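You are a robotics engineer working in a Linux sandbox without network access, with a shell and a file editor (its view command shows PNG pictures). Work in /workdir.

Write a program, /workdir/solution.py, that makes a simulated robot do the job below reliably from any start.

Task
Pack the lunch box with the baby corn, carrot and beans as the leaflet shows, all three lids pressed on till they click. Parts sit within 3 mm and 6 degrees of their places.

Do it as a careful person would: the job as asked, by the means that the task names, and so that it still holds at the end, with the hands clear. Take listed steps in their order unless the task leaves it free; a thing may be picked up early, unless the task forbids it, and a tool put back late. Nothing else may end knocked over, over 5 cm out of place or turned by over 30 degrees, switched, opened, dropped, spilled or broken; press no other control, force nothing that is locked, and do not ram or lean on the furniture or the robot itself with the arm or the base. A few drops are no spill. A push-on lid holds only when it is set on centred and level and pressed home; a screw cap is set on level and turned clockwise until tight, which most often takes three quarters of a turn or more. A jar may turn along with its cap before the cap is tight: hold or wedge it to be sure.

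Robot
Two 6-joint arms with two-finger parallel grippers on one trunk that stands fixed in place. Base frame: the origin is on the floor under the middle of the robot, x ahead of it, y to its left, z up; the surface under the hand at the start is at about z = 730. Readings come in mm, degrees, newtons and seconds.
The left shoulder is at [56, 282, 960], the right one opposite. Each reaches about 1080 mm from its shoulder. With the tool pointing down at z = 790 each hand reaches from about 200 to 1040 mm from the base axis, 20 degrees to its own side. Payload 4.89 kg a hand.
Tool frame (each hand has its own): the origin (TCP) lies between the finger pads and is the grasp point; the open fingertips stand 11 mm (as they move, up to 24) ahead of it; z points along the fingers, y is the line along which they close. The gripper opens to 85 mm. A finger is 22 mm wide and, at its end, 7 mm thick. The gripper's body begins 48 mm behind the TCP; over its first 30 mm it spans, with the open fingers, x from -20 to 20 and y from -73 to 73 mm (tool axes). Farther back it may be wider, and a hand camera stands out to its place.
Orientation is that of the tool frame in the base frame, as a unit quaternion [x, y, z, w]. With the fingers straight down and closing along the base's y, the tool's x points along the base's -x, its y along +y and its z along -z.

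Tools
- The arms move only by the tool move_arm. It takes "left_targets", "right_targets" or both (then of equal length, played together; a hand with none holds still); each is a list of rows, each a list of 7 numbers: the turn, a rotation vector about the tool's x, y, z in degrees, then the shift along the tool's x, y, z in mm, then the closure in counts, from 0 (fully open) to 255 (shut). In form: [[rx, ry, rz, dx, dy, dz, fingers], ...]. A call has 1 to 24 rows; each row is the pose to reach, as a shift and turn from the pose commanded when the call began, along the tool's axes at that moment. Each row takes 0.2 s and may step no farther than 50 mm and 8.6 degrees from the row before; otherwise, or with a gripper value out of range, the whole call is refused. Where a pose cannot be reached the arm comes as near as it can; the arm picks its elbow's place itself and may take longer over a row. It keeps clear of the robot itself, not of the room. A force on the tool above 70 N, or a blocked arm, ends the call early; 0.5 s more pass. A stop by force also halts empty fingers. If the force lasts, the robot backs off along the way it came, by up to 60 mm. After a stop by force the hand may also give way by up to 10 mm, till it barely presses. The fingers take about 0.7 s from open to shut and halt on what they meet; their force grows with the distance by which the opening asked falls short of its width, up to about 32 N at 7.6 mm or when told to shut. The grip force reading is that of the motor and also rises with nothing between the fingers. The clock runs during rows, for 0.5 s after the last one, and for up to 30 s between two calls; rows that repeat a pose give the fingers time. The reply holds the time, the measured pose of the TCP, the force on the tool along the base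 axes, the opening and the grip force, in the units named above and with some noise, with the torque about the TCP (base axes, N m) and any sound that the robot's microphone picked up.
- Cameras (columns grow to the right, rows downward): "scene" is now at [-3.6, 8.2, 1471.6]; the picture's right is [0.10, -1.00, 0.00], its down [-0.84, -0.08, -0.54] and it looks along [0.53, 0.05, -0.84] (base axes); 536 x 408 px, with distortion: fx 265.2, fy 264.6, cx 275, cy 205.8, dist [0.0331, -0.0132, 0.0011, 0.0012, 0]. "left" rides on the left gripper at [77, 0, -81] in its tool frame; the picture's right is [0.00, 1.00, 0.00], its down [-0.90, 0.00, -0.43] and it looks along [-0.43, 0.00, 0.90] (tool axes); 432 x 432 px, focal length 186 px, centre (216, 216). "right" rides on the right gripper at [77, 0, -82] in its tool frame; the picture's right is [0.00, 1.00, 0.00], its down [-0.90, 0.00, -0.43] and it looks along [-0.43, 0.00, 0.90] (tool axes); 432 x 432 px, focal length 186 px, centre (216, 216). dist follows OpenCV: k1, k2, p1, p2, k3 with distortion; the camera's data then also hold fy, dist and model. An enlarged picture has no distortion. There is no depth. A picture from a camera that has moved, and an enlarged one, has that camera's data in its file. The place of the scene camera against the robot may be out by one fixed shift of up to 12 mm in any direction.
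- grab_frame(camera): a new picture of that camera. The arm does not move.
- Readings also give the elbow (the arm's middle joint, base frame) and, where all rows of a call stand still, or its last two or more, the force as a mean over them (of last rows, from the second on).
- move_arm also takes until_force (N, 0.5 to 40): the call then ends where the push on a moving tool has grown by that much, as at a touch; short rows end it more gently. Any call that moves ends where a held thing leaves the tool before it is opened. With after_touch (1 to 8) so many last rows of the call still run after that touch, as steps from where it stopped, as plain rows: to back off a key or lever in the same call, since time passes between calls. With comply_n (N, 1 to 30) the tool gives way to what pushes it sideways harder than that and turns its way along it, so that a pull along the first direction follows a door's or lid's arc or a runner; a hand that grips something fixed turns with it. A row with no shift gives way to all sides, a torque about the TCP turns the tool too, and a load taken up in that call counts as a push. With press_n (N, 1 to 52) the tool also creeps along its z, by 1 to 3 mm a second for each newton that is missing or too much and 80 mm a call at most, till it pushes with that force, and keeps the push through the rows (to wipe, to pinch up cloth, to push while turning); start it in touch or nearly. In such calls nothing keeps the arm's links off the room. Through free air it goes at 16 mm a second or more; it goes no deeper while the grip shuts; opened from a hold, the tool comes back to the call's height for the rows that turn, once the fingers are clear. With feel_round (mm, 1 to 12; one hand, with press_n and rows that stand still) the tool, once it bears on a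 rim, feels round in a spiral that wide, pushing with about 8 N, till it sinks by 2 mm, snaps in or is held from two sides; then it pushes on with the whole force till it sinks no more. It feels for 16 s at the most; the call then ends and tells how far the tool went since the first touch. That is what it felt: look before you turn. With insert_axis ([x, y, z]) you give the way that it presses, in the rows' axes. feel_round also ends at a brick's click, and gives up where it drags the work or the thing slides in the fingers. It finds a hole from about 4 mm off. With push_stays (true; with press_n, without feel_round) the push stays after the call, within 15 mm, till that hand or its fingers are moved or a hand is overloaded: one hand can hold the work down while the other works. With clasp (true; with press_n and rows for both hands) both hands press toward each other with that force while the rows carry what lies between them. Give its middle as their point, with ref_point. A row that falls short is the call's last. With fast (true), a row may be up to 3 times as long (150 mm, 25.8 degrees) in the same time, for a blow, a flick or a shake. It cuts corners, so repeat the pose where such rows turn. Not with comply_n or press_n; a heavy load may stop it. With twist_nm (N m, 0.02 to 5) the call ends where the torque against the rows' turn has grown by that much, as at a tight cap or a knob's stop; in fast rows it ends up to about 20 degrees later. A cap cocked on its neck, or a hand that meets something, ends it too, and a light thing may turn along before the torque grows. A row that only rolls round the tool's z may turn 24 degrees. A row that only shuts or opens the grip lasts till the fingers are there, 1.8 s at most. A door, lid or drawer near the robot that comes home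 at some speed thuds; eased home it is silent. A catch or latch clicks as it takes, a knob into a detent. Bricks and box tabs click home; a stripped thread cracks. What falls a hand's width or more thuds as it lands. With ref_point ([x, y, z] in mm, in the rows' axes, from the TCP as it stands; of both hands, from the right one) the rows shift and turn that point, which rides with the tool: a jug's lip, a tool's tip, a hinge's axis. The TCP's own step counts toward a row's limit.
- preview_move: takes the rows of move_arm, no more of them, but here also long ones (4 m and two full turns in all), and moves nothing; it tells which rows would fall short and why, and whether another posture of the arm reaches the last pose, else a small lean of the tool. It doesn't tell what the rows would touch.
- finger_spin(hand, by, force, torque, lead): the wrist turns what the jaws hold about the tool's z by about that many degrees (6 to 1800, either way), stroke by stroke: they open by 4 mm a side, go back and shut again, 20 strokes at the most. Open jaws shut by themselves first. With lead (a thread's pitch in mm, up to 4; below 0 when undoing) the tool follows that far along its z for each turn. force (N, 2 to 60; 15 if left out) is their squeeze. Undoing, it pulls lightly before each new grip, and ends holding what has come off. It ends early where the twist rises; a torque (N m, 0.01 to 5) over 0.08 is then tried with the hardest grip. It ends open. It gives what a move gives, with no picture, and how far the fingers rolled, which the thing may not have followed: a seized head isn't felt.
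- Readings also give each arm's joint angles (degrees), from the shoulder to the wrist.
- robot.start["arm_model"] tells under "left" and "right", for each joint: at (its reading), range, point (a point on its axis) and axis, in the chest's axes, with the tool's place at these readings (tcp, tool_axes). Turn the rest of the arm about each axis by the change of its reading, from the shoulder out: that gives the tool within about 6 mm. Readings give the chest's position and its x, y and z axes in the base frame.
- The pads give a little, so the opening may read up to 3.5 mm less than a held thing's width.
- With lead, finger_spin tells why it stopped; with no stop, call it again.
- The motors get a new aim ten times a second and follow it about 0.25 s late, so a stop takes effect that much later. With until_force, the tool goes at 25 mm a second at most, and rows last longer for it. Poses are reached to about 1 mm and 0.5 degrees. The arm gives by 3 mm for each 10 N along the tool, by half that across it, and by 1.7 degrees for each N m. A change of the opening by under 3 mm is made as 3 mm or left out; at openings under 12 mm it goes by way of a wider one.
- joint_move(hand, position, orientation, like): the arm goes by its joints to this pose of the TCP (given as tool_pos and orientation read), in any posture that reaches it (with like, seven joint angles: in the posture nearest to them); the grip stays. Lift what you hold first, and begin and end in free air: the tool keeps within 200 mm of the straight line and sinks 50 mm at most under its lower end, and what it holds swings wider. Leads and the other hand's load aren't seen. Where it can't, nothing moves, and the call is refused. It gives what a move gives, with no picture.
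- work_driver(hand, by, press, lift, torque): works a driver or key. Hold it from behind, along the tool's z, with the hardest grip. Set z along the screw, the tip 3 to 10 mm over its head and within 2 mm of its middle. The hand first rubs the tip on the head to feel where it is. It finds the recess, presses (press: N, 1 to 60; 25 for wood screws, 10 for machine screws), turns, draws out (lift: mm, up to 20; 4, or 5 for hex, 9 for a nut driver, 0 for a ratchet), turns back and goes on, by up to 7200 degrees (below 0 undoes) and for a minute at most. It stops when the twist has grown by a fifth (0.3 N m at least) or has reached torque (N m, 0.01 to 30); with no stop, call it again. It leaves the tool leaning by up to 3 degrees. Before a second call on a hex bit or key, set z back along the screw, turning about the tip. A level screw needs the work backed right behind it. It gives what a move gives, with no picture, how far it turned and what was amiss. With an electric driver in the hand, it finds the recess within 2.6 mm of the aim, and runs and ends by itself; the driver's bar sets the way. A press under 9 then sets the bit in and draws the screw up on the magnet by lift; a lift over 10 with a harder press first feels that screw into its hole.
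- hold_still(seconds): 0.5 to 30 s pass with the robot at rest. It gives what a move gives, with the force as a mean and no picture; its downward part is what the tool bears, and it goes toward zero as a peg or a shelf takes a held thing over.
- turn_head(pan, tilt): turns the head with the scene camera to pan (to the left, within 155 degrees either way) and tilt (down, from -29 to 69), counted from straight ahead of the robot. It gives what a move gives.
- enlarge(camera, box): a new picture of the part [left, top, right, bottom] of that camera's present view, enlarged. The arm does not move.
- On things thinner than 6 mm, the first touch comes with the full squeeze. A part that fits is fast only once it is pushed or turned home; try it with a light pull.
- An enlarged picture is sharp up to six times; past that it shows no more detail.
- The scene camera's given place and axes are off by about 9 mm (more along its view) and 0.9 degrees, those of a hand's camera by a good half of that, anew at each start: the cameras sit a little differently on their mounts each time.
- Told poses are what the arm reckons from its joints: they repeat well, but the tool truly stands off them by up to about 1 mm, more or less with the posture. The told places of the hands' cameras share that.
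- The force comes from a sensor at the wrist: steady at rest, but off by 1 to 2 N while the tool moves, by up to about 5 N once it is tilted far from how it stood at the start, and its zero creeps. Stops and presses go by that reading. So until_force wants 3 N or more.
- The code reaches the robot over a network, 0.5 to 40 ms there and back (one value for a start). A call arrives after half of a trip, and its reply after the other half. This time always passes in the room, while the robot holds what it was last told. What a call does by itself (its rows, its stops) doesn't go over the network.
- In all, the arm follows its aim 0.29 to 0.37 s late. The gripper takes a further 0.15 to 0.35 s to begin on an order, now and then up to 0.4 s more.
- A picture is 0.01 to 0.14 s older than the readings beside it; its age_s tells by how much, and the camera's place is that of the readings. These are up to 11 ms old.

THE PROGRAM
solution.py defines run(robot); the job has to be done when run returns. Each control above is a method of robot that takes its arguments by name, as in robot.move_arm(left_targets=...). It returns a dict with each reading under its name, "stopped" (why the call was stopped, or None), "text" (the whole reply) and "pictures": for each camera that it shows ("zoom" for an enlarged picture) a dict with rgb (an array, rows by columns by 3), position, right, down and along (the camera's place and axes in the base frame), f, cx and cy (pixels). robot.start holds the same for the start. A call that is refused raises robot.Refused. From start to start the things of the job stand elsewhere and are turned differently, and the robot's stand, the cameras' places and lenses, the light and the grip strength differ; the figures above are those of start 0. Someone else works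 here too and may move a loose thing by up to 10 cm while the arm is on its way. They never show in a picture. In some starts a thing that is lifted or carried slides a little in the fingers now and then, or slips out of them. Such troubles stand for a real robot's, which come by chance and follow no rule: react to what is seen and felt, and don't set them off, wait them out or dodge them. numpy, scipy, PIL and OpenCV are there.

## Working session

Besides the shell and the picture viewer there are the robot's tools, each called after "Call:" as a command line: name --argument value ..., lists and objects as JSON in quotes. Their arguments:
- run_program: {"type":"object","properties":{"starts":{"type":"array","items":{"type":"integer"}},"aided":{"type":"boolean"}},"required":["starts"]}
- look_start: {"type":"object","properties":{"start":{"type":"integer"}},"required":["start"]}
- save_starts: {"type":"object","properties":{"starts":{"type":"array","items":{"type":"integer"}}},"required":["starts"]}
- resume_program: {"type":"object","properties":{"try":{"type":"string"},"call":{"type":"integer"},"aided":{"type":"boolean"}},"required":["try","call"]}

Start 0 reads:
clock: 0.0
left_tool_pos: [530.2, 273.3, 1022.6]
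left_orientation: [0.003, 1.0, -0.001, 0.0]
left_ft_force: [0.0, 0.0, 0.0]
left_torque: [0.0, 0.0, 0.0]
left_gripper_width: 85.2
left_gripper_force: 0.0
left_joint angles: [1.5, 0.1, 0.0, 107.8, 107.9, 89.9, 1.1]
left_elbow: [61.1, 413.0, 1385.1]
right_tool_pos: [570.2, -263.2, 1073.9]
right_orientation: [0.0, 1.0, 0.0, 0.0]
right_ft_force: [0.0, 0.0, 0.0]
right_torque: [0.0, 0.0, 0.0]
right_gripper_width: 85.2
right_gripper_force: 0.1
right_joint angles: [2.6, 4.1, 0.0, 95.9, 100.0, 90.0, 2.5]
right_elbow: [89.9, -411.9, 1384.1]
chest position: [-0.1, 0.0, 960.1]
chest axes: [[1.0, 0.0, 0.0], [0.0, 1.0, 0.0], [0.0, 0.0, 1.0]]
head pan, tilt: [5.6, 57.5]
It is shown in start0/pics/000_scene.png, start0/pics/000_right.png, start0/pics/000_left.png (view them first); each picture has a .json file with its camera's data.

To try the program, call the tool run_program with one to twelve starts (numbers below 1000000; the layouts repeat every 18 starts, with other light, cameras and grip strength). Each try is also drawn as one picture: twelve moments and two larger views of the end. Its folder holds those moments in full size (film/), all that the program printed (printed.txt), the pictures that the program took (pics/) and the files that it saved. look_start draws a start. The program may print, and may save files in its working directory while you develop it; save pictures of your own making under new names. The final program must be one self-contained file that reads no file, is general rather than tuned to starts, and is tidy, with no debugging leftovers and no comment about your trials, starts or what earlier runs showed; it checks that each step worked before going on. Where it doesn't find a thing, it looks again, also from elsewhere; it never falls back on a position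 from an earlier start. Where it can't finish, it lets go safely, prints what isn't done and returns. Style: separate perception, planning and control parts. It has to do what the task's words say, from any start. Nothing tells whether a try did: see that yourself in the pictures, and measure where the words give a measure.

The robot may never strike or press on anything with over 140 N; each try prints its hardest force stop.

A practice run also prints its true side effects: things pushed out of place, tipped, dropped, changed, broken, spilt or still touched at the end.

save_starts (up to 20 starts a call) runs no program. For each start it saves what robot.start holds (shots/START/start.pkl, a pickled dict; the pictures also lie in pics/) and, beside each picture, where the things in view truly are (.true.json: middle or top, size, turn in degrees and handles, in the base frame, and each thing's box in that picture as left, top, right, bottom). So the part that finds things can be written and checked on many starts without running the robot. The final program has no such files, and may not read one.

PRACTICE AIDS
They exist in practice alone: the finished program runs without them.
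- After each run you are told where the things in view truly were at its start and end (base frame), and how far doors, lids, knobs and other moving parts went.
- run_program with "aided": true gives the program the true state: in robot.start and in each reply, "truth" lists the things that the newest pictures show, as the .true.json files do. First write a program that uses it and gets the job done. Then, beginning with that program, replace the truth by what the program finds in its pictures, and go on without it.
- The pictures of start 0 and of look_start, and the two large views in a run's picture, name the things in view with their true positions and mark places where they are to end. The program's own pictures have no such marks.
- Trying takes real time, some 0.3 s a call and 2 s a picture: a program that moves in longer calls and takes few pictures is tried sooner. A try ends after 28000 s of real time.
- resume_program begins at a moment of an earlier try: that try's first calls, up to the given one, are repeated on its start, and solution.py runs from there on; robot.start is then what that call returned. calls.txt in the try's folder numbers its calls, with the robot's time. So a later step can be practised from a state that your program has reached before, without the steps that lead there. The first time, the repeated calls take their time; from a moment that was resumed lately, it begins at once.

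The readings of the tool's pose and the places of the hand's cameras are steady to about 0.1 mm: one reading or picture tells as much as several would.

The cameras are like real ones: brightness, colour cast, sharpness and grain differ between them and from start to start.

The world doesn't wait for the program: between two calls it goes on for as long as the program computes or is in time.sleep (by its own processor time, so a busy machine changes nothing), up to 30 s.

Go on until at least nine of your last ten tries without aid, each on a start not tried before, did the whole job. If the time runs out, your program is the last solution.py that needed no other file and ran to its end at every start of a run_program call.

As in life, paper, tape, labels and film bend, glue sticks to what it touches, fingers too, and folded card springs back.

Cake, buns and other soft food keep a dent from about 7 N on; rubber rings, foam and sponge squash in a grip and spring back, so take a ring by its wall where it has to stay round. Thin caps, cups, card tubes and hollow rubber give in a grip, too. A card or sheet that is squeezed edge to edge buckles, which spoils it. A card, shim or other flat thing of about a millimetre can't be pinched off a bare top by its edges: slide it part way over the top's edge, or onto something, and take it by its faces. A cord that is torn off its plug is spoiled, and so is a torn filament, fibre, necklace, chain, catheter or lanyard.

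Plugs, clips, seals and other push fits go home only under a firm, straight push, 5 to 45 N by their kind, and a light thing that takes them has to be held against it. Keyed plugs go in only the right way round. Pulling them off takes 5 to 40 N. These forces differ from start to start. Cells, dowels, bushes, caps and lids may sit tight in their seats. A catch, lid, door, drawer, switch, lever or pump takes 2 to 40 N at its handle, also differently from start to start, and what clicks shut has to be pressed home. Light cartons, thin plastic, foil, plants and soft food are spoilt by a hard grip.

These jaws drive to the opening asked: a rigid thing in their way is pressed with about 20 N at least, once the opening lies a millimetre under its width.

```bash
cd /workdir; ls -laR . | head -50; cat start0/pics/*.json; nproc; free -g; python3 -V; pip list 2>/dev/null
```

```text
.:
total 16
drwxr-xr-x  4 agent agent 4096 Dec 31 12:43 .
drwxr-xr-x 22 root  root  4096 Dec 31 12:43 ..
drwxr-xr-x  2 agent agent 4096 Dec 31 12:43 pics
drwxr-xr-x  3 agent agent 4096 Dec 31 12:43 start0

./pics:
total 8
drwxr-xr-x 2 agent agent 4096 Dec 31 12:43 .
drwxr-xr-x 4 agent agent 4096 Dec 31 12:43 ..

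./start0:
total 12
drwxr-xr-x 3 agent agent 4096 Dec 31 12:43 .
drwxr-xr-x 4 agent agent 4096 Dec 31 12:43 ..
drwxr-xr-x 2 agent agent 4096 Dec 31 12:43 pics

./start0/pics:
total 888
drwxr-xr-x 2 agent agent   4096 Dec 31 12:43 .
drwxr-xr-x 3 agent agent   4096 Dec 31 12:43 ..
-rw-r--r-- 1 agent agent    195 Jan  1  1970 000_left.json
-rw-r--r-- 1 agent agent 297645 Jan  1  1970 000_left.png
-rw-r--r-- 1 agent agent    193 Jan  1  1970 000_right.json
-rw-r--r-- 1 agent agent 254597 Jan  1  1970 000_right.png
-rw-r--r-- 1 agent agent    270 Jan  1  1970 000_scene.json
-rw-r--r-- 1 agent agent 331678 Jan  1  1970 000_scene.png
{"position": [453.0, 274.1, 1103.8], "right": [0.0079, 1.0, -0.0013], "down": [0.9029, -0.0065, 0.4299], "along": [0.4299, -0.0046, -0.9029], "f": 185.5, "cx": 216.0, "cy": 216.0, "age_s": 0.017}{"position": [493.5, -264.1, 1155.9], "right": [0.001, 1.0, -0.0005], "down": [0.903, -0.0006, 0.4297], "along": [0.4297, -0.0008, -0.903], "f": 185.5, "cx": 216.0, "cy": 216.0, "age_s": 0.033}{"position": [-3.6, 8.2, 1471.6], "right": [0.0984, -0.9951, 0.0], "down": [-0.8392, -0.083, -0.5374], "along": [0.5348, 0.0529, -0.8433], "f": 265.2, "cx": 275.0, "cy": 205.8, "fy": 264.6, "dist": [0.0331, -0.0132, 0.0011, 0.0012, 0], "model": "radial", "age_s": 0.031}2
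               total        used        free      shared  buff/cache   available
Mem:               3           0           3           0           0           3
Swap:              0           0           0
Python 3.13.15
```

View /workdir/start0/pics/000_scene.png

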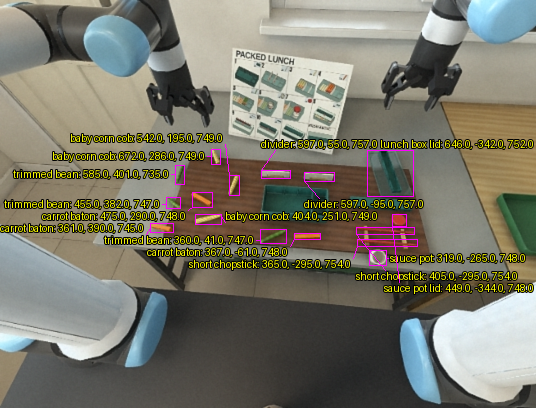

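View /workdir/start0/pics/000_right.png

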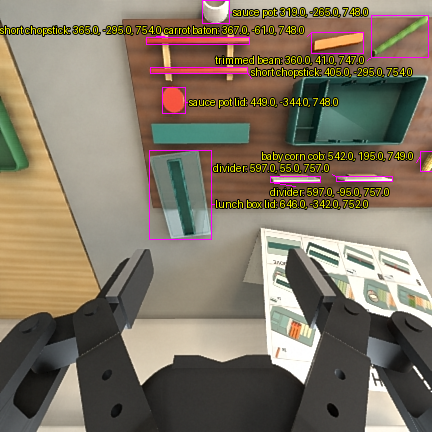

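View /workdir/start0/pics/000_left.png

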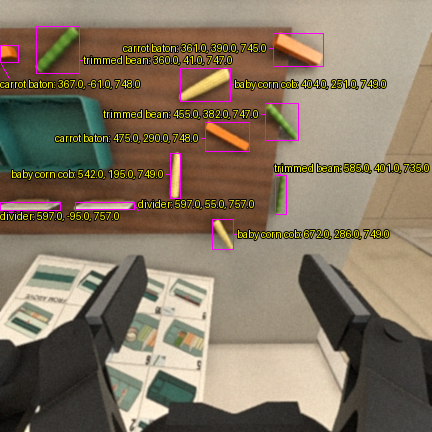

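Call:
save_starts --starts '[0,1,2,3,4,5,6,7,8,9,10,11,12,13,14,15,16,17]'

```text
shots/0: start.pkl, pics/000_scene.true.json, pics/000_right.true.json, pics/000_left.true.json
shots/1: start.pkl, pics/000_scene.true.json, pics/000_right.true.json, pics/000_left.true.json
shots/2: start.pkl, pics/000_scene.true.json, pics/000_right.true.json, pics/000_left.true.json
shots/3: start.pkl, pics/000_scene.true.json, pics/000_right.true.json, pics/000_left.true.json
shots/4: start.pkl, pics/000_scene.true.json, pics/000_right.true.json, pics/000_left.true.json
shots/5: start.pkl, pics/000_scene.true.json, pics/000_right.true.json, pics/000_left.true.json
shots/6: start.pkl, pics/000_scene.true.json, pics/000_right.true.json, pics/000_left.true.json
shots/7: start.pkl, pics/000_scene.true.json, pics/000_right.true.json, pics/000_left.true.json
shots/8: start.pkl, pics/000_scene.true.json, pics/000_right.true.json, pics/000_left.true.json
shots/9: start.pkl, pics/000_scene.true.json, pics/000_right.true.json, pics/000_left.true.json
shots/10: start.pkl, pics/000_scene.true.json, pics/000_right.true.json, pics/000_left.true.json
shots/11: start.pkl, pics/000_scene.true.json, pics/000_right.true.json, pics/000_left.true.json
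shots/12: start.pkl, pics/000_scene.true.json, pics/000_right.true.json, pics/000_left.true.json
shots/13: start.pkl, pics/000_scene.true.json, pics/000_right.true.json, pics/000_left.true.json
shots/14: start.pkl, pics/000_scene.true.json, pics/000_right.true.json, pics/000_left.true.json
shots/15: start.pkl, pics/000_scene.true.json, pics/000_right.true.json, pics/000_left.true.json
shots/16: start.pkl, pics/000_scene.true.json, pics/000_right.true.json, pics/000_left.true.json
shots/17: start.pkl, pics/000_scene.true.json, pics/000_right.true.json, pics/000_left.true.json
```

```bash
cd /workdir; cat > solution.py <<'EOF'
def run(robot):
    print({k:v for k,v in robot.start.items() if k!='pictures'})
    for box in ([222,40,360,160],[228,45,295,100],[290,50,357,105],[225,85,292,145],[285,95,352,155],[250,160,340,230],[350,140,430,220],[350,200,430,270]):
        r=robot.enlarge(camera='scene',box=box)
        print(r['text'], {k:(v if k!='rgb' else v.shape) for k,v in r['pictures']['zoom'].items()})
    for box in ([270,50,432,170],[130,110,270,250],[130,0,270,130],[260,140,400,220]):
        r=robot.enlarge(camera='right',box=box)
        print(r['text'], {k:(v if k!='rgb' else v.shape) for k,v in r['pictures']['zoom'].items()})
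EOF
```

```text
(no output)
```

Call:
run_program --starts '[0]' --aided true

```text
start 0: the program ran to its end; ended at 0 s after 12 calls; force stops 0; side effects: none; picture: runs/002_start0/film.png
truly, at the start (base frame, mm): divider middle [597.0, 55.0, 757.0], turned 0.0 degrees; divider middle [597.0, -95.0, 757.0], turned 0.0 degrees; baby corn cob middle [404.0, 251.0, 749.0], turned -67.0 degrees; carrot baton middle [475.0, 290.0, 748.0], turned 63.0 degrees; trimmed bean middle [585.0, 401.0, 735.0], turned 0.0 degrees; baby corn cob middle [542.0, 195.0, 749.0], turned 171.0 degrees; carrot baton middle [361.0, 390.0, 745.0], turned 76.0 degrees; trimmed bean middle [360.0, 41.0, 747.0], turned -57.0 degrees; baby corn cob middle [672.0, 286.0, 749.0], turned 27.0 degrees; carrot baton middle [367.0, -61.0, 748.0], turned -82.0 degrees; trimmed bean middle [455.0, 382.0, 747.0], turned -128.0 degrees; sauce pot middle [319.0, -265.0, 748.0], turned -138.0 degrees; short chopstick middle [365.0, -295.0, 754.0], turned -90.0 degrees; short chopstick middle [405.0, -295.0, 754.0], turned -90.0 degrees; sauce pot lid middle [449.0, -344.0, 748.0], turned 179.0 degrees; lunch box lid middle [646.0, -342.0, 752.0], turned 7.0 degrees
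truly, at the end (base frame, mm): divider middle [597.0, 55.0, 757.0], turned 0.0 degrees; divider middle [597.0, -95.0, 757.0], turned 0.0 degrees; baby corn cob middle [404.0, 251.0, 749.0], turned -67.0 degrees; carrot baton middle [475.0, 290.0, 748.0], turned 63.0 degrees; trimmed bean middle [585.0, 401.0, 735.0], turned 0.0 degrees; baby corn cob middle [542.0, 195.0, 749.0], turned 171.0 degrees; carrot baton middle [361.0, 390.0, 745.0], turned 76.0 degrees; trimmed bean middle [360.0, 41.0, 747.0], turned -57.0 degrees; baby corn cob middle [672.0, 286.0, 749.0], turned 27.0 degrees; carrot baton middle [367.0, -61.0, 748.0], turned -82.0 degrees; trimmed bean middle [455.0, 382.0, 747.0], turned -128.0 degrees; sauce pot middle [319.0, -265.0, 748.0], turned -138.0 degrees; short chopstick middle [365.0, -295.0, 754.0], turned -90.0 degrees; short chopstick middle [405.0, -295.0, 754.0], turned -90.0 degrees; sauce pot lid middle [449.0, -344.0, 748.0], turned 179.0 degrees; lunch box lid middle [646.0, -342.0, 752.0], turned 7.0 degrees
6, 3)}
6.83 times; it has an f, cx and cy of its own {'position': array([  -3.6,    8.2, 1471.6]), 'right': array([ 0.0984, -0.9951,  0.    ]), 'down': array([-0.8392, -0.083 , -0.5374]), 'along': array([ 0.5348,  0.0529, -0.8433]), 'f': 1810.3, 'cx': -27.5, 'cy': 754.9, 'age_s': 0.034, 'rgb': (408, 536, 3)}
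5.83 times; it has an f, cx and cy of its own {'position': array([  -3.6,    8.2, 1471.6]), 'right': array([ 0.0984, -0.9951,  0.    ]), 'down': array([-0.8392, -0.083 , -0.5374]), 'along': array([ 0.5348,  0.0529, -0.8433]), 'f': 1545.1, 'cx': 152.0, 'cy': 267.3, 'age_s': 0.044, 'rgb': (408, 536, 3)}
5.11 times; it has an f, cx and cy of its own {'position': array([  -3.6,    8.2, 1471.6]), 'right': array([ 0.0984, -0.9951,  0.    ]), 'down': array([-0.8392, -0.083 , -0.5374]), 'along': array([ 0.5348,  0.0529, -0.8433]), 'f': 1355.9, 'cx': -314.7, 'cy': 335.8, 'age_s': 0.02, 'rgb': (408, 536, 3)}
5.85 times; it has an f, cx and cy of its own {'position': array([  -3.6,    8.2, 1471.6]), 'right': array([ 0.0984, -0.9951,  0.    ]), 'down': array([-0.8392, -0.083 , -0.5374]), 'along': array([ 0.5348,  0.0529, -0.8433]), 'f': 1550.5, 'cx': -398.0, 'cy': 34.2, 'age_s': 0.03, 'rgb': (408, 536, 3)}
2.67 times; it has an f, cx and cy of its own {'position': array([ 493.6, -264.1, 1156. ]), 'right': array([ 1.e-03,  1.e+00, -3.e-04]), 'down': array([ 9.028e-01, -7.000e-04,  4.302e-01]), 'along': array([ 4.302e-01, -6.000e-04, -9.028e-01]), 'f': 494.7, 'cx': -144.0, 'cy': 498.7, 'age_s': 0.042, 'rgb': (432, 432, 3)}
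3.09 times; it has an f, cx and cy of its own {'position': array([ 493.6, -264.1, 1156. ]), 'right': array([ 1.e-03,  1.e+00, -3.e-04]), 'down': array([ 9.028e-01, -7.000e-04,  4.302e-01]), 'along': array([ 4.302e-01, -6.000e-04, -9.028e-01]), 'f': 572.4, 'cx': 265.4, 'cy': 327.1, 'age_s': 0.019, 'rgb': (432, 432, 3)}
3.09 times; it has an f, cx and cy of its own {'position': array([ 493.6, -264.1, 1156. ]), 'right': array([ 1.e-03,  1.e+00, -3.e-04]), 'down': array([ 9.028e-01, -7.000e-04,  4.302e-01]), 'along': array([ 4.302e-01, -6.000e-04, -9.028e-01]), 'f': 572.4, 'cx': 265.4, 'cy': 666.5, 'age_s': 0.029, 'rgb': (432, 432, 3)}
3.09 times; it has an f, cx and cy of its own {'position': array([ 493.6, -264.1, 1156. ]), 'right': array([ 1.e-03,  1.e+00, -3.e-04]), 'down': array([ 9.028e-01, -7.000e-04,  4.302e-01]), 'along': array([ 4.302e-01, -6.000e-04, -9.028e-01]), 'f': 572.4, 'cx': -135.8, 'cy': 327.1, 'age_s': 0.029, 'rgb': (432, 432, 3)}
```

```bash
cd /workdir; ls -R runs shots/0; head -c 9000 runs/002_start0/printed.txt; echo; cat shots/0/pics/000_scene.true.json
```

```text
runs:
002_start0

runs/002_start0:
calls.txt
film
film.png
pics
printed.txt
solution.py

runs/002_start0/film:
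00_0s.png
01_0s.png
02_0s.png
03_0s.png
04_0s.png
05_0s.png
06_0s.png
07_0s.png
08_0s.png
09_0s.png
10_0s.png
11_0s.png

runs/002_start0/pics:
000_left.json
000_left.png
000_right.json
000_right.png
000_scene.json
000_scene.png
001_zoom.json
001_zoom.png
002_zoom.json
002_zoom.png
003_zoom.json
003_zoom.png
004_zoom.json
004_zoom.png
005_zoom.json
005_zoom.png
006_zoom.json
006_zoom.png
007_zoom.json
007_zoom.png
008_zoom.json
008_zoom.png
009_zoom.json
009_zoom.png
010_zoom.json
010_zoom.png
011_zoom.json
011_zoom.png
012_zoom.json
012_zoom.png

shots/0:
pics
start.pkl

shots/0/pics:
000_left.json
000_left.png
000_left.true.json
000_right.json
000_right.png
000_right.true.json
000_scene.json
000_scene.png
000_scene.true.json
{'stopped': None, 'text': 'clock: 0.0\nleft_tool_pos: [530.2, 273.3, 1022.6]\nleft_orientation: [0.003, 1.0, -0.001, 0.0]\nleft_ft_force: [0.0, 0.0, 0.0]\nleft_torque: [0.0, 0.0, 0.0]\nleft_gripper_width: 85.2\nleft_gripper_force: 0.0\nleft_joint angles: [1.5, 0.1, 0.0, 107.8, 107.9, 89.9, 1.1]\nleft_elbow: [61.1, 413.0, 1385.1]\nright_tool_pos: [570.2, -263.2, 1073.9]\nright_orientation: [0.0, 1.0, 0.0, 0.0]\nright_ft_force: [0.0, 0.0, 0.0]\nright_torque: [0.0, 0.0, 0.0]\nright_gripper_width: 85.2\nright_gripper_force: 0.1\nright_joint angles: [2.6, 4.1, 0.0, 95.9, 100.0, 90.0, 2.5]\nright_elbow: [89.9, -411.9, 1384.1]\nchest position: [-0.1, 0.0, 960.1]\nchest axes: [[1.0, 0.0, 0.0], [0.0, 1.0, 0.0], [0.0, 0.0, 1.0]]\nhead pan, tilt: [5.6, 57.5]', 'clock': 0.0, 'left_tool_pos': [530.2, 273.3, 1022.6], 'left_orientation': [0.003, 1.0, -0.001, 0.0], 'left_ft_force': [0.0, 0.0, 0.0], 'left_torque': [0.0, 0.0, 0.0], 'left_gripper_width': 85.2, 'left_gripper_force': 0.0, 'left_joint angles': [1.5, 0.1, 0.0, 107.8, 107.9, 89.9, 1.1], 'left_elbow': [61.1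, 413.0, 1385.1], 'right_tool_pos': [570.2, -263.2, 1073.9], 'right_orientation': [0.0, 1.0, 0.0, 0.0], 'right_ft_force': [0.0, 0.0, 0.0], 'right_torque': [0.0, 0.0, 0.0], 'right_gripper_width': 85.2, 'right_gripper_force': 0.1, 'right_joint angles': [2.6, 4.1, 0.0, 95.9, 100.0, 90.0, 2.5], 'right_elbow': [89.9, -411.9, 1384.1], 'chest position': [-0.1, 0.0, 960.1], 'chest axes': [[1.0, 0.0, 0.0], [0.0, 1.0, 0.0], [0.0, 0.0, 1.0]], 'head pan, tilt': [5.6, 57.5], 'truth': [{'name': 'divider', 'centre': [597.0, 55.0, 757.0], 'size': [4.0, 99.0, 31.0], 'yaw': 0.0, 'tilt': 0, 'foot_top_z': [742.0, 773.0]}, {'name': 'divider', 'centre': [597.0, -95.0, 757.0], 'size': [4.0, 99.0, 31.0], 'yaw': 0.0, 'tilt': 0, 'foot_top_z': [742.0, 773.0]}, {'name': 'baby corn cob', 'centre': [404.0, 251.0, 749.0], 'size': [82.0, 15.0, 14.0], 'yaw': -67.0, 'tilt': 1, 'foot_top_z': [740.0, 757.0]}, {'name': 'carrot baton', 'centre': [475.0, 290.0, 748.0], 'size': [78.0, 12.0, 12.0], 'yaw': 63.0, 'tilt': 0, 'foot_top_z': [742.0, 754.0]}, {'name': 'trimmed bean', 'centre': [585.0, 401.0, 735.0], 'size': [80.0, 11.0, 10.0], 'yaw': 0.0, 'tilt': 180, 'foot_top_z': [730.0, 740.0]}, {'name': 'baby corn cob', 'centre': [542.0, 195.0, 749.0], 'size': [82.0, 15.0, 14.0], 'yaw': 171.0, 'tilt': 1, 'foot_top_z': [740.0, 757.0]}, {'name': 'carrot baton', 'centre': [361.0, 390.0, 745.0], 'size': [78.0, 12.0, 12.0], 'yaw': 76.0, 'tilt': 15, 'foot_top_z': [730.0, 761.0]}, {'name': 'trimmed bean', 'centre': [360.0, 41.0, 747.0], 'size': [80.0, 11.0, 10.0], 'yaw': -57.0, 'tilt': 0, 'foot_top_z': [742.0, 752.0]}, {'name': 'baby corn cob', 'centre': [672.0, 286.0, 749.0], 'size': [82.0, 15.0, 14.0], 'yaw': 27.0, 'tilt': 1, 'foot_top_z': [740.0, 757.0]}, {'name': 'carrot baton', 'centre': [367.0, -61.0, 748.0], 'size':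 [78.0, 12.0, 12.0], 'yaw': -82.0, 'tilt': 0, 'foot_top_z': [742.0, 754.0]}, {'name': 'trimmed bean', 'centre': [455.0, 382.0, 747.0], 'size': [80.0, 11.0, 10.0], 'yaw': -128.0, 'tilt': 21, 'foot_top_z': [729.0, 764.0]}, {'name': 'sauce pot', 'centre': [319.0, -265.0, 748.0], 'size': [41.0, 41.0, 23.0], 'yaw': -138.0, 'tilt': 24, 'foot_top_z': [726.0, 771.0]}, {'name': 'short chopstick', 'centre': [365.0, -295.0, 754.0], 'size': [170.0, 7.0, 7.0], 'yaw': -90.0, 'tilt': 0, 'foot_top_z': [750.0, 757.0]}, {'name': 'short chopstick', 'centre': [405.0, -295.0, 754.0], 'size': [170.0, 7.0, 7.0], 'yaw': -90.0, 'tilt': 0, 'foot_top_z': [750.0, 757.0]}, {'name': 'sauce pot lid', 'centre': [449.0, -344.0, 748.0], 'size': [41.0, 41.0, 12.0], 'yaw': 179.0, 'tilt': 0, 'foot_top_z': [742.0, 754.0]}, {'name': 'lunch box lid', 'centre': [646.0, -342.0, 752.0], 'size': [206.0, 106.0, 21.0], 'yaw': 7.0, 'tilt': 0, 'foot_top_z': [742.0, 763.0]}], 'arm_model': {'left': {'at': [1.52, 0.1, 0.0, 107.81, 107.92, 89.94, 1.14], 'range': [[-170.0, 170.0], [-95.0, 112.0], [0.0, 0.0], [2.0, 164.0], [-66.0, 273.0], [-170.0, 170.0], [-175.0, 175.0]], 'point': [[60.0, 420.0, 0.0], [56.3, 282.0, 0.0], [56.3, 282.0, 0.0], [60.5, 413.0, 425.0], [433.4, 403.1, 304.5], [430.0, 276.1, 304.5], [530.0, 273.4, 204.5]], 'axis': [[0.0, 0.0, -1.0], [0.0266, 0.9996, 0.0], [0.0, 0.0, 0.0], [0.0266, 0.9996, 0.0], [-0.0266, -0.9996, 0.0], [0.9996, -0.0266, 0.0003], [-0.0003, 0.0011, 1.0]], 'slides': [False, False, False, False, False, False, False], 'tcp': [530.1, 273.2, 62.5], 'tool_axes': [[-1.0, 0.0066, -0.0003], [0.0066, 1.0, -0.0011], [0.0003, -0.0011, -1.0]]}, 'right': {'at': [2.56, 4.08, 0.0, 95.89, 100.0, 90.0, 2.54], 'range': [[-170.0, 170.0], [-95.0, 112.0], [0.0, 0.0], [2.0, 164.0], [-66.0, 273.0], [-170.0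, 170.0], [-175.0, 175.0]], 'point': [[60.0, -420.0, 0.0], [53.8, -282.1, 0.0], [53.8, -282.1, 0.0], [89.9, -411.7, 423.9], [475.6, -394.4, 356.0], [470.0, -267.6, 356.0], [569.9, -263.1, 256.1]], 'axis': [[0.0, 0.0, 1.0], [-0.0446, 0.999, 0.0], [0.0, 0.0, 0.0], [-0.0446, 0.999, 0.0], [0.0446, -0.999, 0.0], [-0.999, -0.0446, -0.0004], [0.0004, 0.0, -1.0]], 'slides': [False, False, False, False, False, False, False], 'tcp': [570.0, -263.1, 114.0], 'tool_axes': [[-1.0, -0.0002, -0.0004], [-0.0002, 1.0, 0.0], [0.0004, 0.0, -1.0]]}}}
3.43 times; it has an f, cx and cy of its own {'position': array([  -3.6,    8.2, 1471.6]), 'right': array([ 0.0984, -0.9951,  0.    ]), 'down': array([-0.8392, -0.083 , -0.5374]), 'along': array([ 0.5348,  0.0529, -0.8433]), 'f': 910.1, 'cx': 213.7, 'cy': 565.2, 'age_s': 0.027, 'rgb': (408, 536, 3)}
7.53 times; it has an f, cx and cy of its own {'position': array([  -3.6,    8.2, 1471.6]), 'right': array([ 0.0984, -0.9951,  0.    ]), 'down': array([-0.8392, -0.083 , -0.5374]), 'along': array([ 0.5348,  0.0529, -0.8433]), 'f': 1998.1, 'cx': 369.5, 'cy': 1204.1, 'age_s': 0.037, 'rgb': (408, 536, 3)}
7.49 times; it has an f, cx and cy of its own {'position': array([  -3.6,    8.2, 1471.6]), 'right': array([ 0.0984, -0.9951,  0.    ]), 'down': array([-0.8392, -0.083 , -0.5374]), 'along': array([ 0.5348,  0.0529, -0.8433]), 'f': 1986.2, 'cx': -92.0, 'cy': 1160.4, 'age_s': 0.014, 'rgb': (408, 536, 3)}
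6.84 times; it has an f, cx and cy of its own {'position': array([  -3.6,    8.2, 1471.6]), 'right': array([ 0.0984, -0.9951,  0.    ]), 'down': array([-0.8392, -0.083 , -0.5374]), 'along': array([ 0.5348,  0.0529, -0.8433]), 'f': 1815.2, 'cx': 380.8, 'cy': 825.0, 'age_s': 0.024, 'rgb': (408, 536, 3)}
6.83 times; it has an f, cx and cy of its own {'position': array([  -3.6,    8.2, 1471.6]), 'right': array([ 0.0984, -0.9951,  0.    ]), 'down': array([-0.8392, -0.083 , -0.5374]), 'along': array([ 0.5348,  0.0529, -0.8433]), 'f': 1810.3, 'cx': -27.5, 'cy': 754.9, 'age_s': 0.034, 'rgb': (408, 536, 3)}
5.83 times; it has an f, cx and cy of its own {'position': array([  -3.6,    8.2, 1471.6]), 'right': array([ 0.0984, -0.9951,  0.    ]), 'down': array([-0.8392, -0.083 , -0.5374]), 'along': array([ 0.5348,  0.0529, -0.8433]), 'f': 1545.1, 'cx': 152.0, 'cy': 267.3, 'age_s': 0.044, 'rgb': (408, 536, 3)}
5.11 times; it has an f, cx and cy of its own {'position': array([  -3.6,    8.2, 1471.6]), 'right': array([ 0.0984, -0.9951,  0.    ]), 'down': array([-0.8392, -0.083 , -0.5374]), 'along': array([ 0.5348,  0.0529, -0.8433]), 'f': 1355.9, 'cx': -314.7, 'cy': 335.8, 'age_s': 0.02, 'rgb': (408, 536, 3)}
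5.85 times; it has an f, cx and cy of its own {'position': array([  -3.6,    8.2, 1471.6]), 'right': array([ 0.0984, -0.9951,  0.    ]), 'down': array([-0.8392, -0.083 , -0.5374]), 'along': array([ 0.5348,  0.0529, -0.8433]), 'f': 1550.5, 'cx': -398.0, 'cy': 34.2, 'age_s': 0.03, 'rgb': (408, 536, 3)}
2.67 times; it has an f, cx and cy of its own {'position': array([ 493.6, -264.1, 1156. ]), 'right': array([ 1.e-03,  1.e+00, -3.e-04]), 'down': array([ 9.028e-01, -7.000e-04,  4.302e-01]), 'along': array([ 4.302e-01, -6.000e-04, -9.028e-01]), 'f': 494.7, 'cx': -144.0, 'cy': 498.7, 'age_s': 0.042, 'rgb': (432, 432, 3)}
3.09 times; it has an f, cx and cy of its own {'position': array([ 493.6, -264.1, 1156. ]), 'right': array([ 1.e-03,  1.e+00, -3.e-04]), 'down': array([ 9.028e-01, -7.000e-04,  4.302e-01]), 'along': array([ 4.302e-01, -6.000e-04, -9.028e-01]), 'f': 572.4, 'cx': 265.4, 'cy': 327.1, 'age_s': 0.019, 'rgb': (432, 432, 3)}
3.09 times; it has an f, cx and cy of its own {'position': array([ 493.6, -264.1, 1156. ]), 'right': array([ 1.e-03,  1.e+00, -3.e-04]), 'down': array([ 9.028e-01, -7.000e-04,  4.302e-01]), 'along': array([ 4.302e-01, -6.000e-04, -9.028e-01]), 'f': 572.4, 'cx': 265.4, 'cy': 666.5, 'age_s': 0.029, 'rgb': (432, 432, 3)}
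3.09 times; it has an f, cx and cy of its own {'position': array([ 493.6, -264.1, 1156. ]), 'right': array([ 1.e-03,  1.e+00, -3.e-04]), 'down': array([ 9.028e-01, -7.000e-04,  4.302e-01]), 'along': array([ 4.302e-01, -6.000e-04, -9.028e-01]), 'f': 572.4, 'cx': -135.8, 'cy': 327.1, 'age_s': 0.029, 'rgb': (432, 432, 3)}

{"time_s": 0.0, "things": [{"name": "divider", "centre": [597.0, 55.0, 757.0], "size": [4.0, 99.0, 31.0], "yaw": 0.0, "tilt": 0, "foot_top_z": [742.0, 773.0], "box": [261, 170, 290, 178]}, {"name": "divider", "centre": [597.0, -95.0, 757.0], "size": [4.0, 99.0, 31.0], "yaw": 0.0, "tilt": 0, "foot_top_z": [742.0, 773.0], "box": [304, 172, 334, 181]}, {"name": "baby corn cob", "centre": [404.0, 251.0, 749.0], "size": [82.0, 15.0, 14.0], "yaw": -67.0, "tilt": 1, "foot_top_z": [740.0, 757.0], "box": [195, 214, 221, 224]}, {"name": "carrot baton", "centre": [475.0, 290.0, 748.0], "size": [78.0, 12.0, 12.0], "yaw": 63.0, "tilt": 0, "foot_top_z": [742.0, 754.0], "box": [192, 192, 212, 207]}, {"name": "trimmed bean", "centre": [585.0, 401.0, 735.0], "size": [80.0, 11.0, 10.0], "yaw": 0.0, "tilt": 180, "foot_top_z": [730.0, 740.0], "box": [175, 165, 184, 184]}, {"name": "baby corn cob", "centre": [542.0, 195.0, 749.0], "size": [82.0, 15.0, 14.0], "yaw": 171.0, "tilt": 1, "foot_top_z": [740.0, 757.0], "box": [229, 175, 239, 195]}, {"name": "carrot baton", "centre": [361.0, 390.0, 745.0], "size": [78.0, 12.0, 12.0], "yaw": 76.0, "tilt": 15, "foot_top_z": [730.0, 761.0], "box": [150, 223, 173, 232]}, {"name": "trimmed bean", "centre": [360.0, 41.0, 747.0], "size": [80.0, 11.0, 10.0], "yaw": -57.0, "tilt": 0, "foot_top_z": [742.0, 752.0], "box": [260, 229, 286, 243]}, {"name": "baby corn cob", "centre": [672.0, 286.0, 749.0], "size": [82.0, 15.0, 14.0], "yaw": 27.0, "tilt":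 1, "foot_top_z": [740.0, 757.0], "box": [211, 149, 220, 164]}, {"name": "carrot baton", "centre": [367.0, -61.0, 748.0], "size": [78.0, 12.0, 12.0], "yaw": -82.0, "tilt": 0, "foot_top_z": [742.0, 754.0], "box": [294, 233, 320, 239]}, {"name": "trimmed bean", "centre": [455.0, 382.0, 747.0], "size": [80.0, 11.0, 10.0], "yaw": -128.0, "tilt": 21, "foot_top_z": [729.0, 764.0], "box": [166, 197, 180, 208]}, {"name": "sauce pot", "centre": [319.0, -265.0, 748.0], "size": [41.0, 41.0, 23.0], "yaw": -138.0, "tilt": 24, "foot_top_z": [726.0, 771.0], "box": [369, 250, 386, 265]}, {"name": "short chopstick", "centre": [365.0, -295.0, 754.0], "size": [170.0, 7.0, 7.0], "yaw": -90.0, "tilt": 0, "foot_top_z": [750.0, 757.0], "box": [357, 239, 417, 246]}, {"name": "short chopstick", "centre": [405.0, -295.0, 754.0], "size": [170.0, 7.0, 7.0], "yaw": -90.0, "tilt": 0, "foot_top_z": [750.0, 757.0], "box": [356, 227, 414, 234]}, {"name": "sauce pot lid", "centre": [449.0, -344.0, 748.0], "size": [41.0, 41.0, 12.0], "yaw": 179.0, "tilt": 0, "foot_top_z": [742.0, 754.0], "box": [392, 214, 406, 226]}, {"name": "lunch box lid", "centre": [646.0, -342.0, 752.0], "size": [206.0, 106.0, 21.0], "yaw": 7.0, "tilt": 0, "foot_top_z": [742.0, 763.0], "box": [367, 150, 413, 196]}]}
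```

View /workdir/runs/002_start0/film.png

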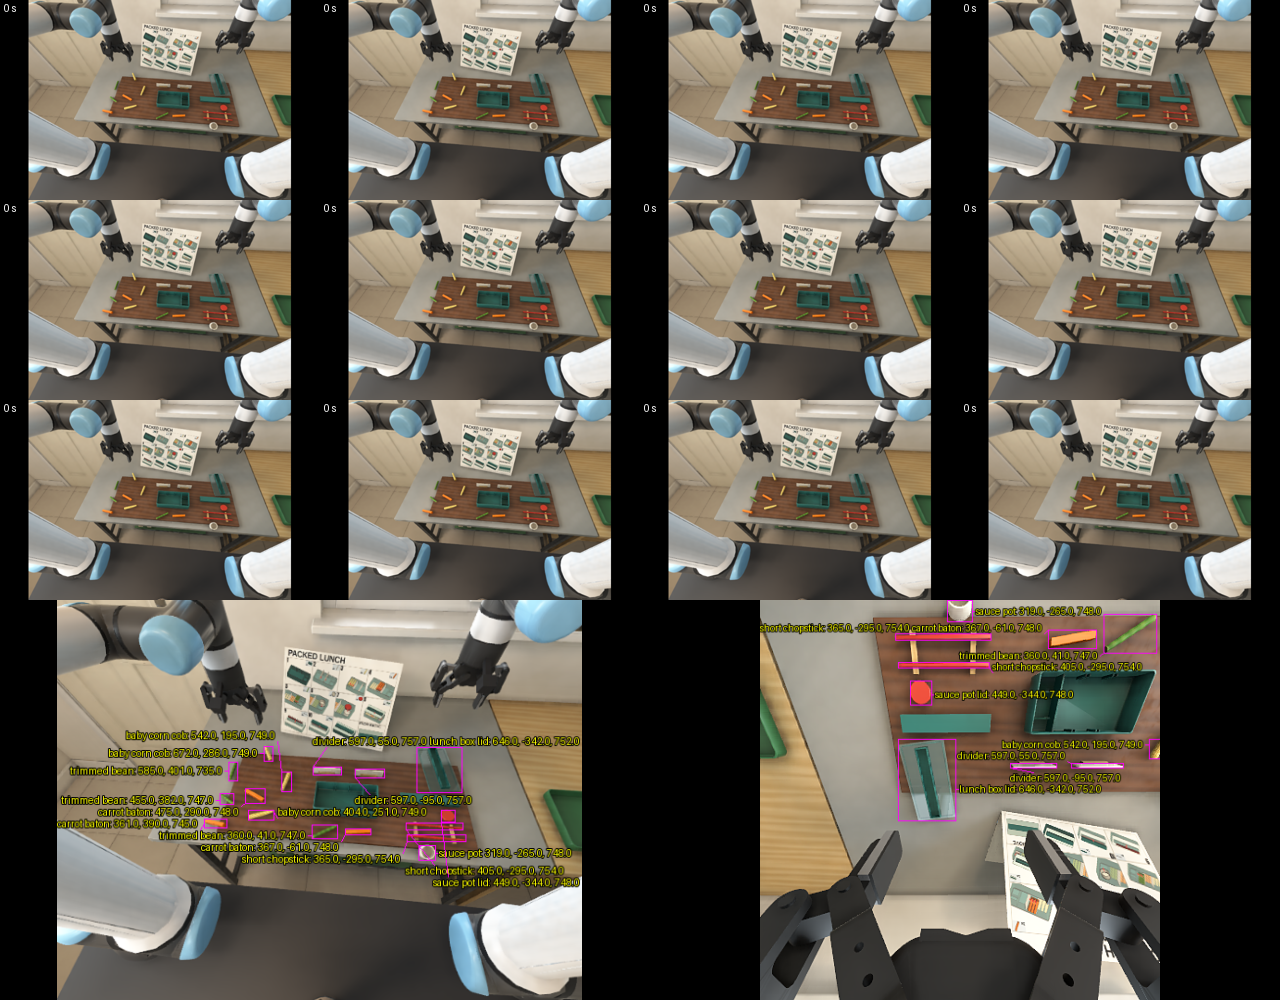

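```bash
cd /workdir; mkdir -p tmp; cat > mont.py <<'EOF'
import sys
from PIL import Image, ImageDraw
def mont(files, out, cols=2, scale=1.0, label=False):
    ims=[Image.open(f).convert('RGB') for f in files]
    if scale!=1: ims=[i.resize((int(i.width*scale),int(i.height*scale)),Image.LANCZOS) for i in ims]
    w=max(i.width for i in ims); h=max(i.height for i in ims)
    rows=(len(ims)+cols-1)//cols
    M=Image.new('RGB',(w*cols,h*rows))
    for k,i in enumerate(ims):
        if label:
            d=ImageDraw.Draw(i); t=files[k].split('/')[-1][:-4]; d.rectangle([0,0,7*len(t),12],fill=(0,0,0)); d.text((1,0),t,fill=(255,255,0))
        M.paste(i,((k%cols)*w,(k//cols)*h))
    M.save(out)
if __name__=='__main__':
    mont(sys.argv[4:],sys.argv[1],int(sys.argv[2]),float(sys.argv[3]),True)
EOF
python3 mont.py tmp/a.png 2 1.5 runs/002_start0/pics/00[2-5]_zoom.png; python3 mont.py tmp/b.png 3 1 runs/002_start0/pics/00[16789]_zoom.png runs/002_start0/pics/01*_zoom.png
```

```text
(no output)
```

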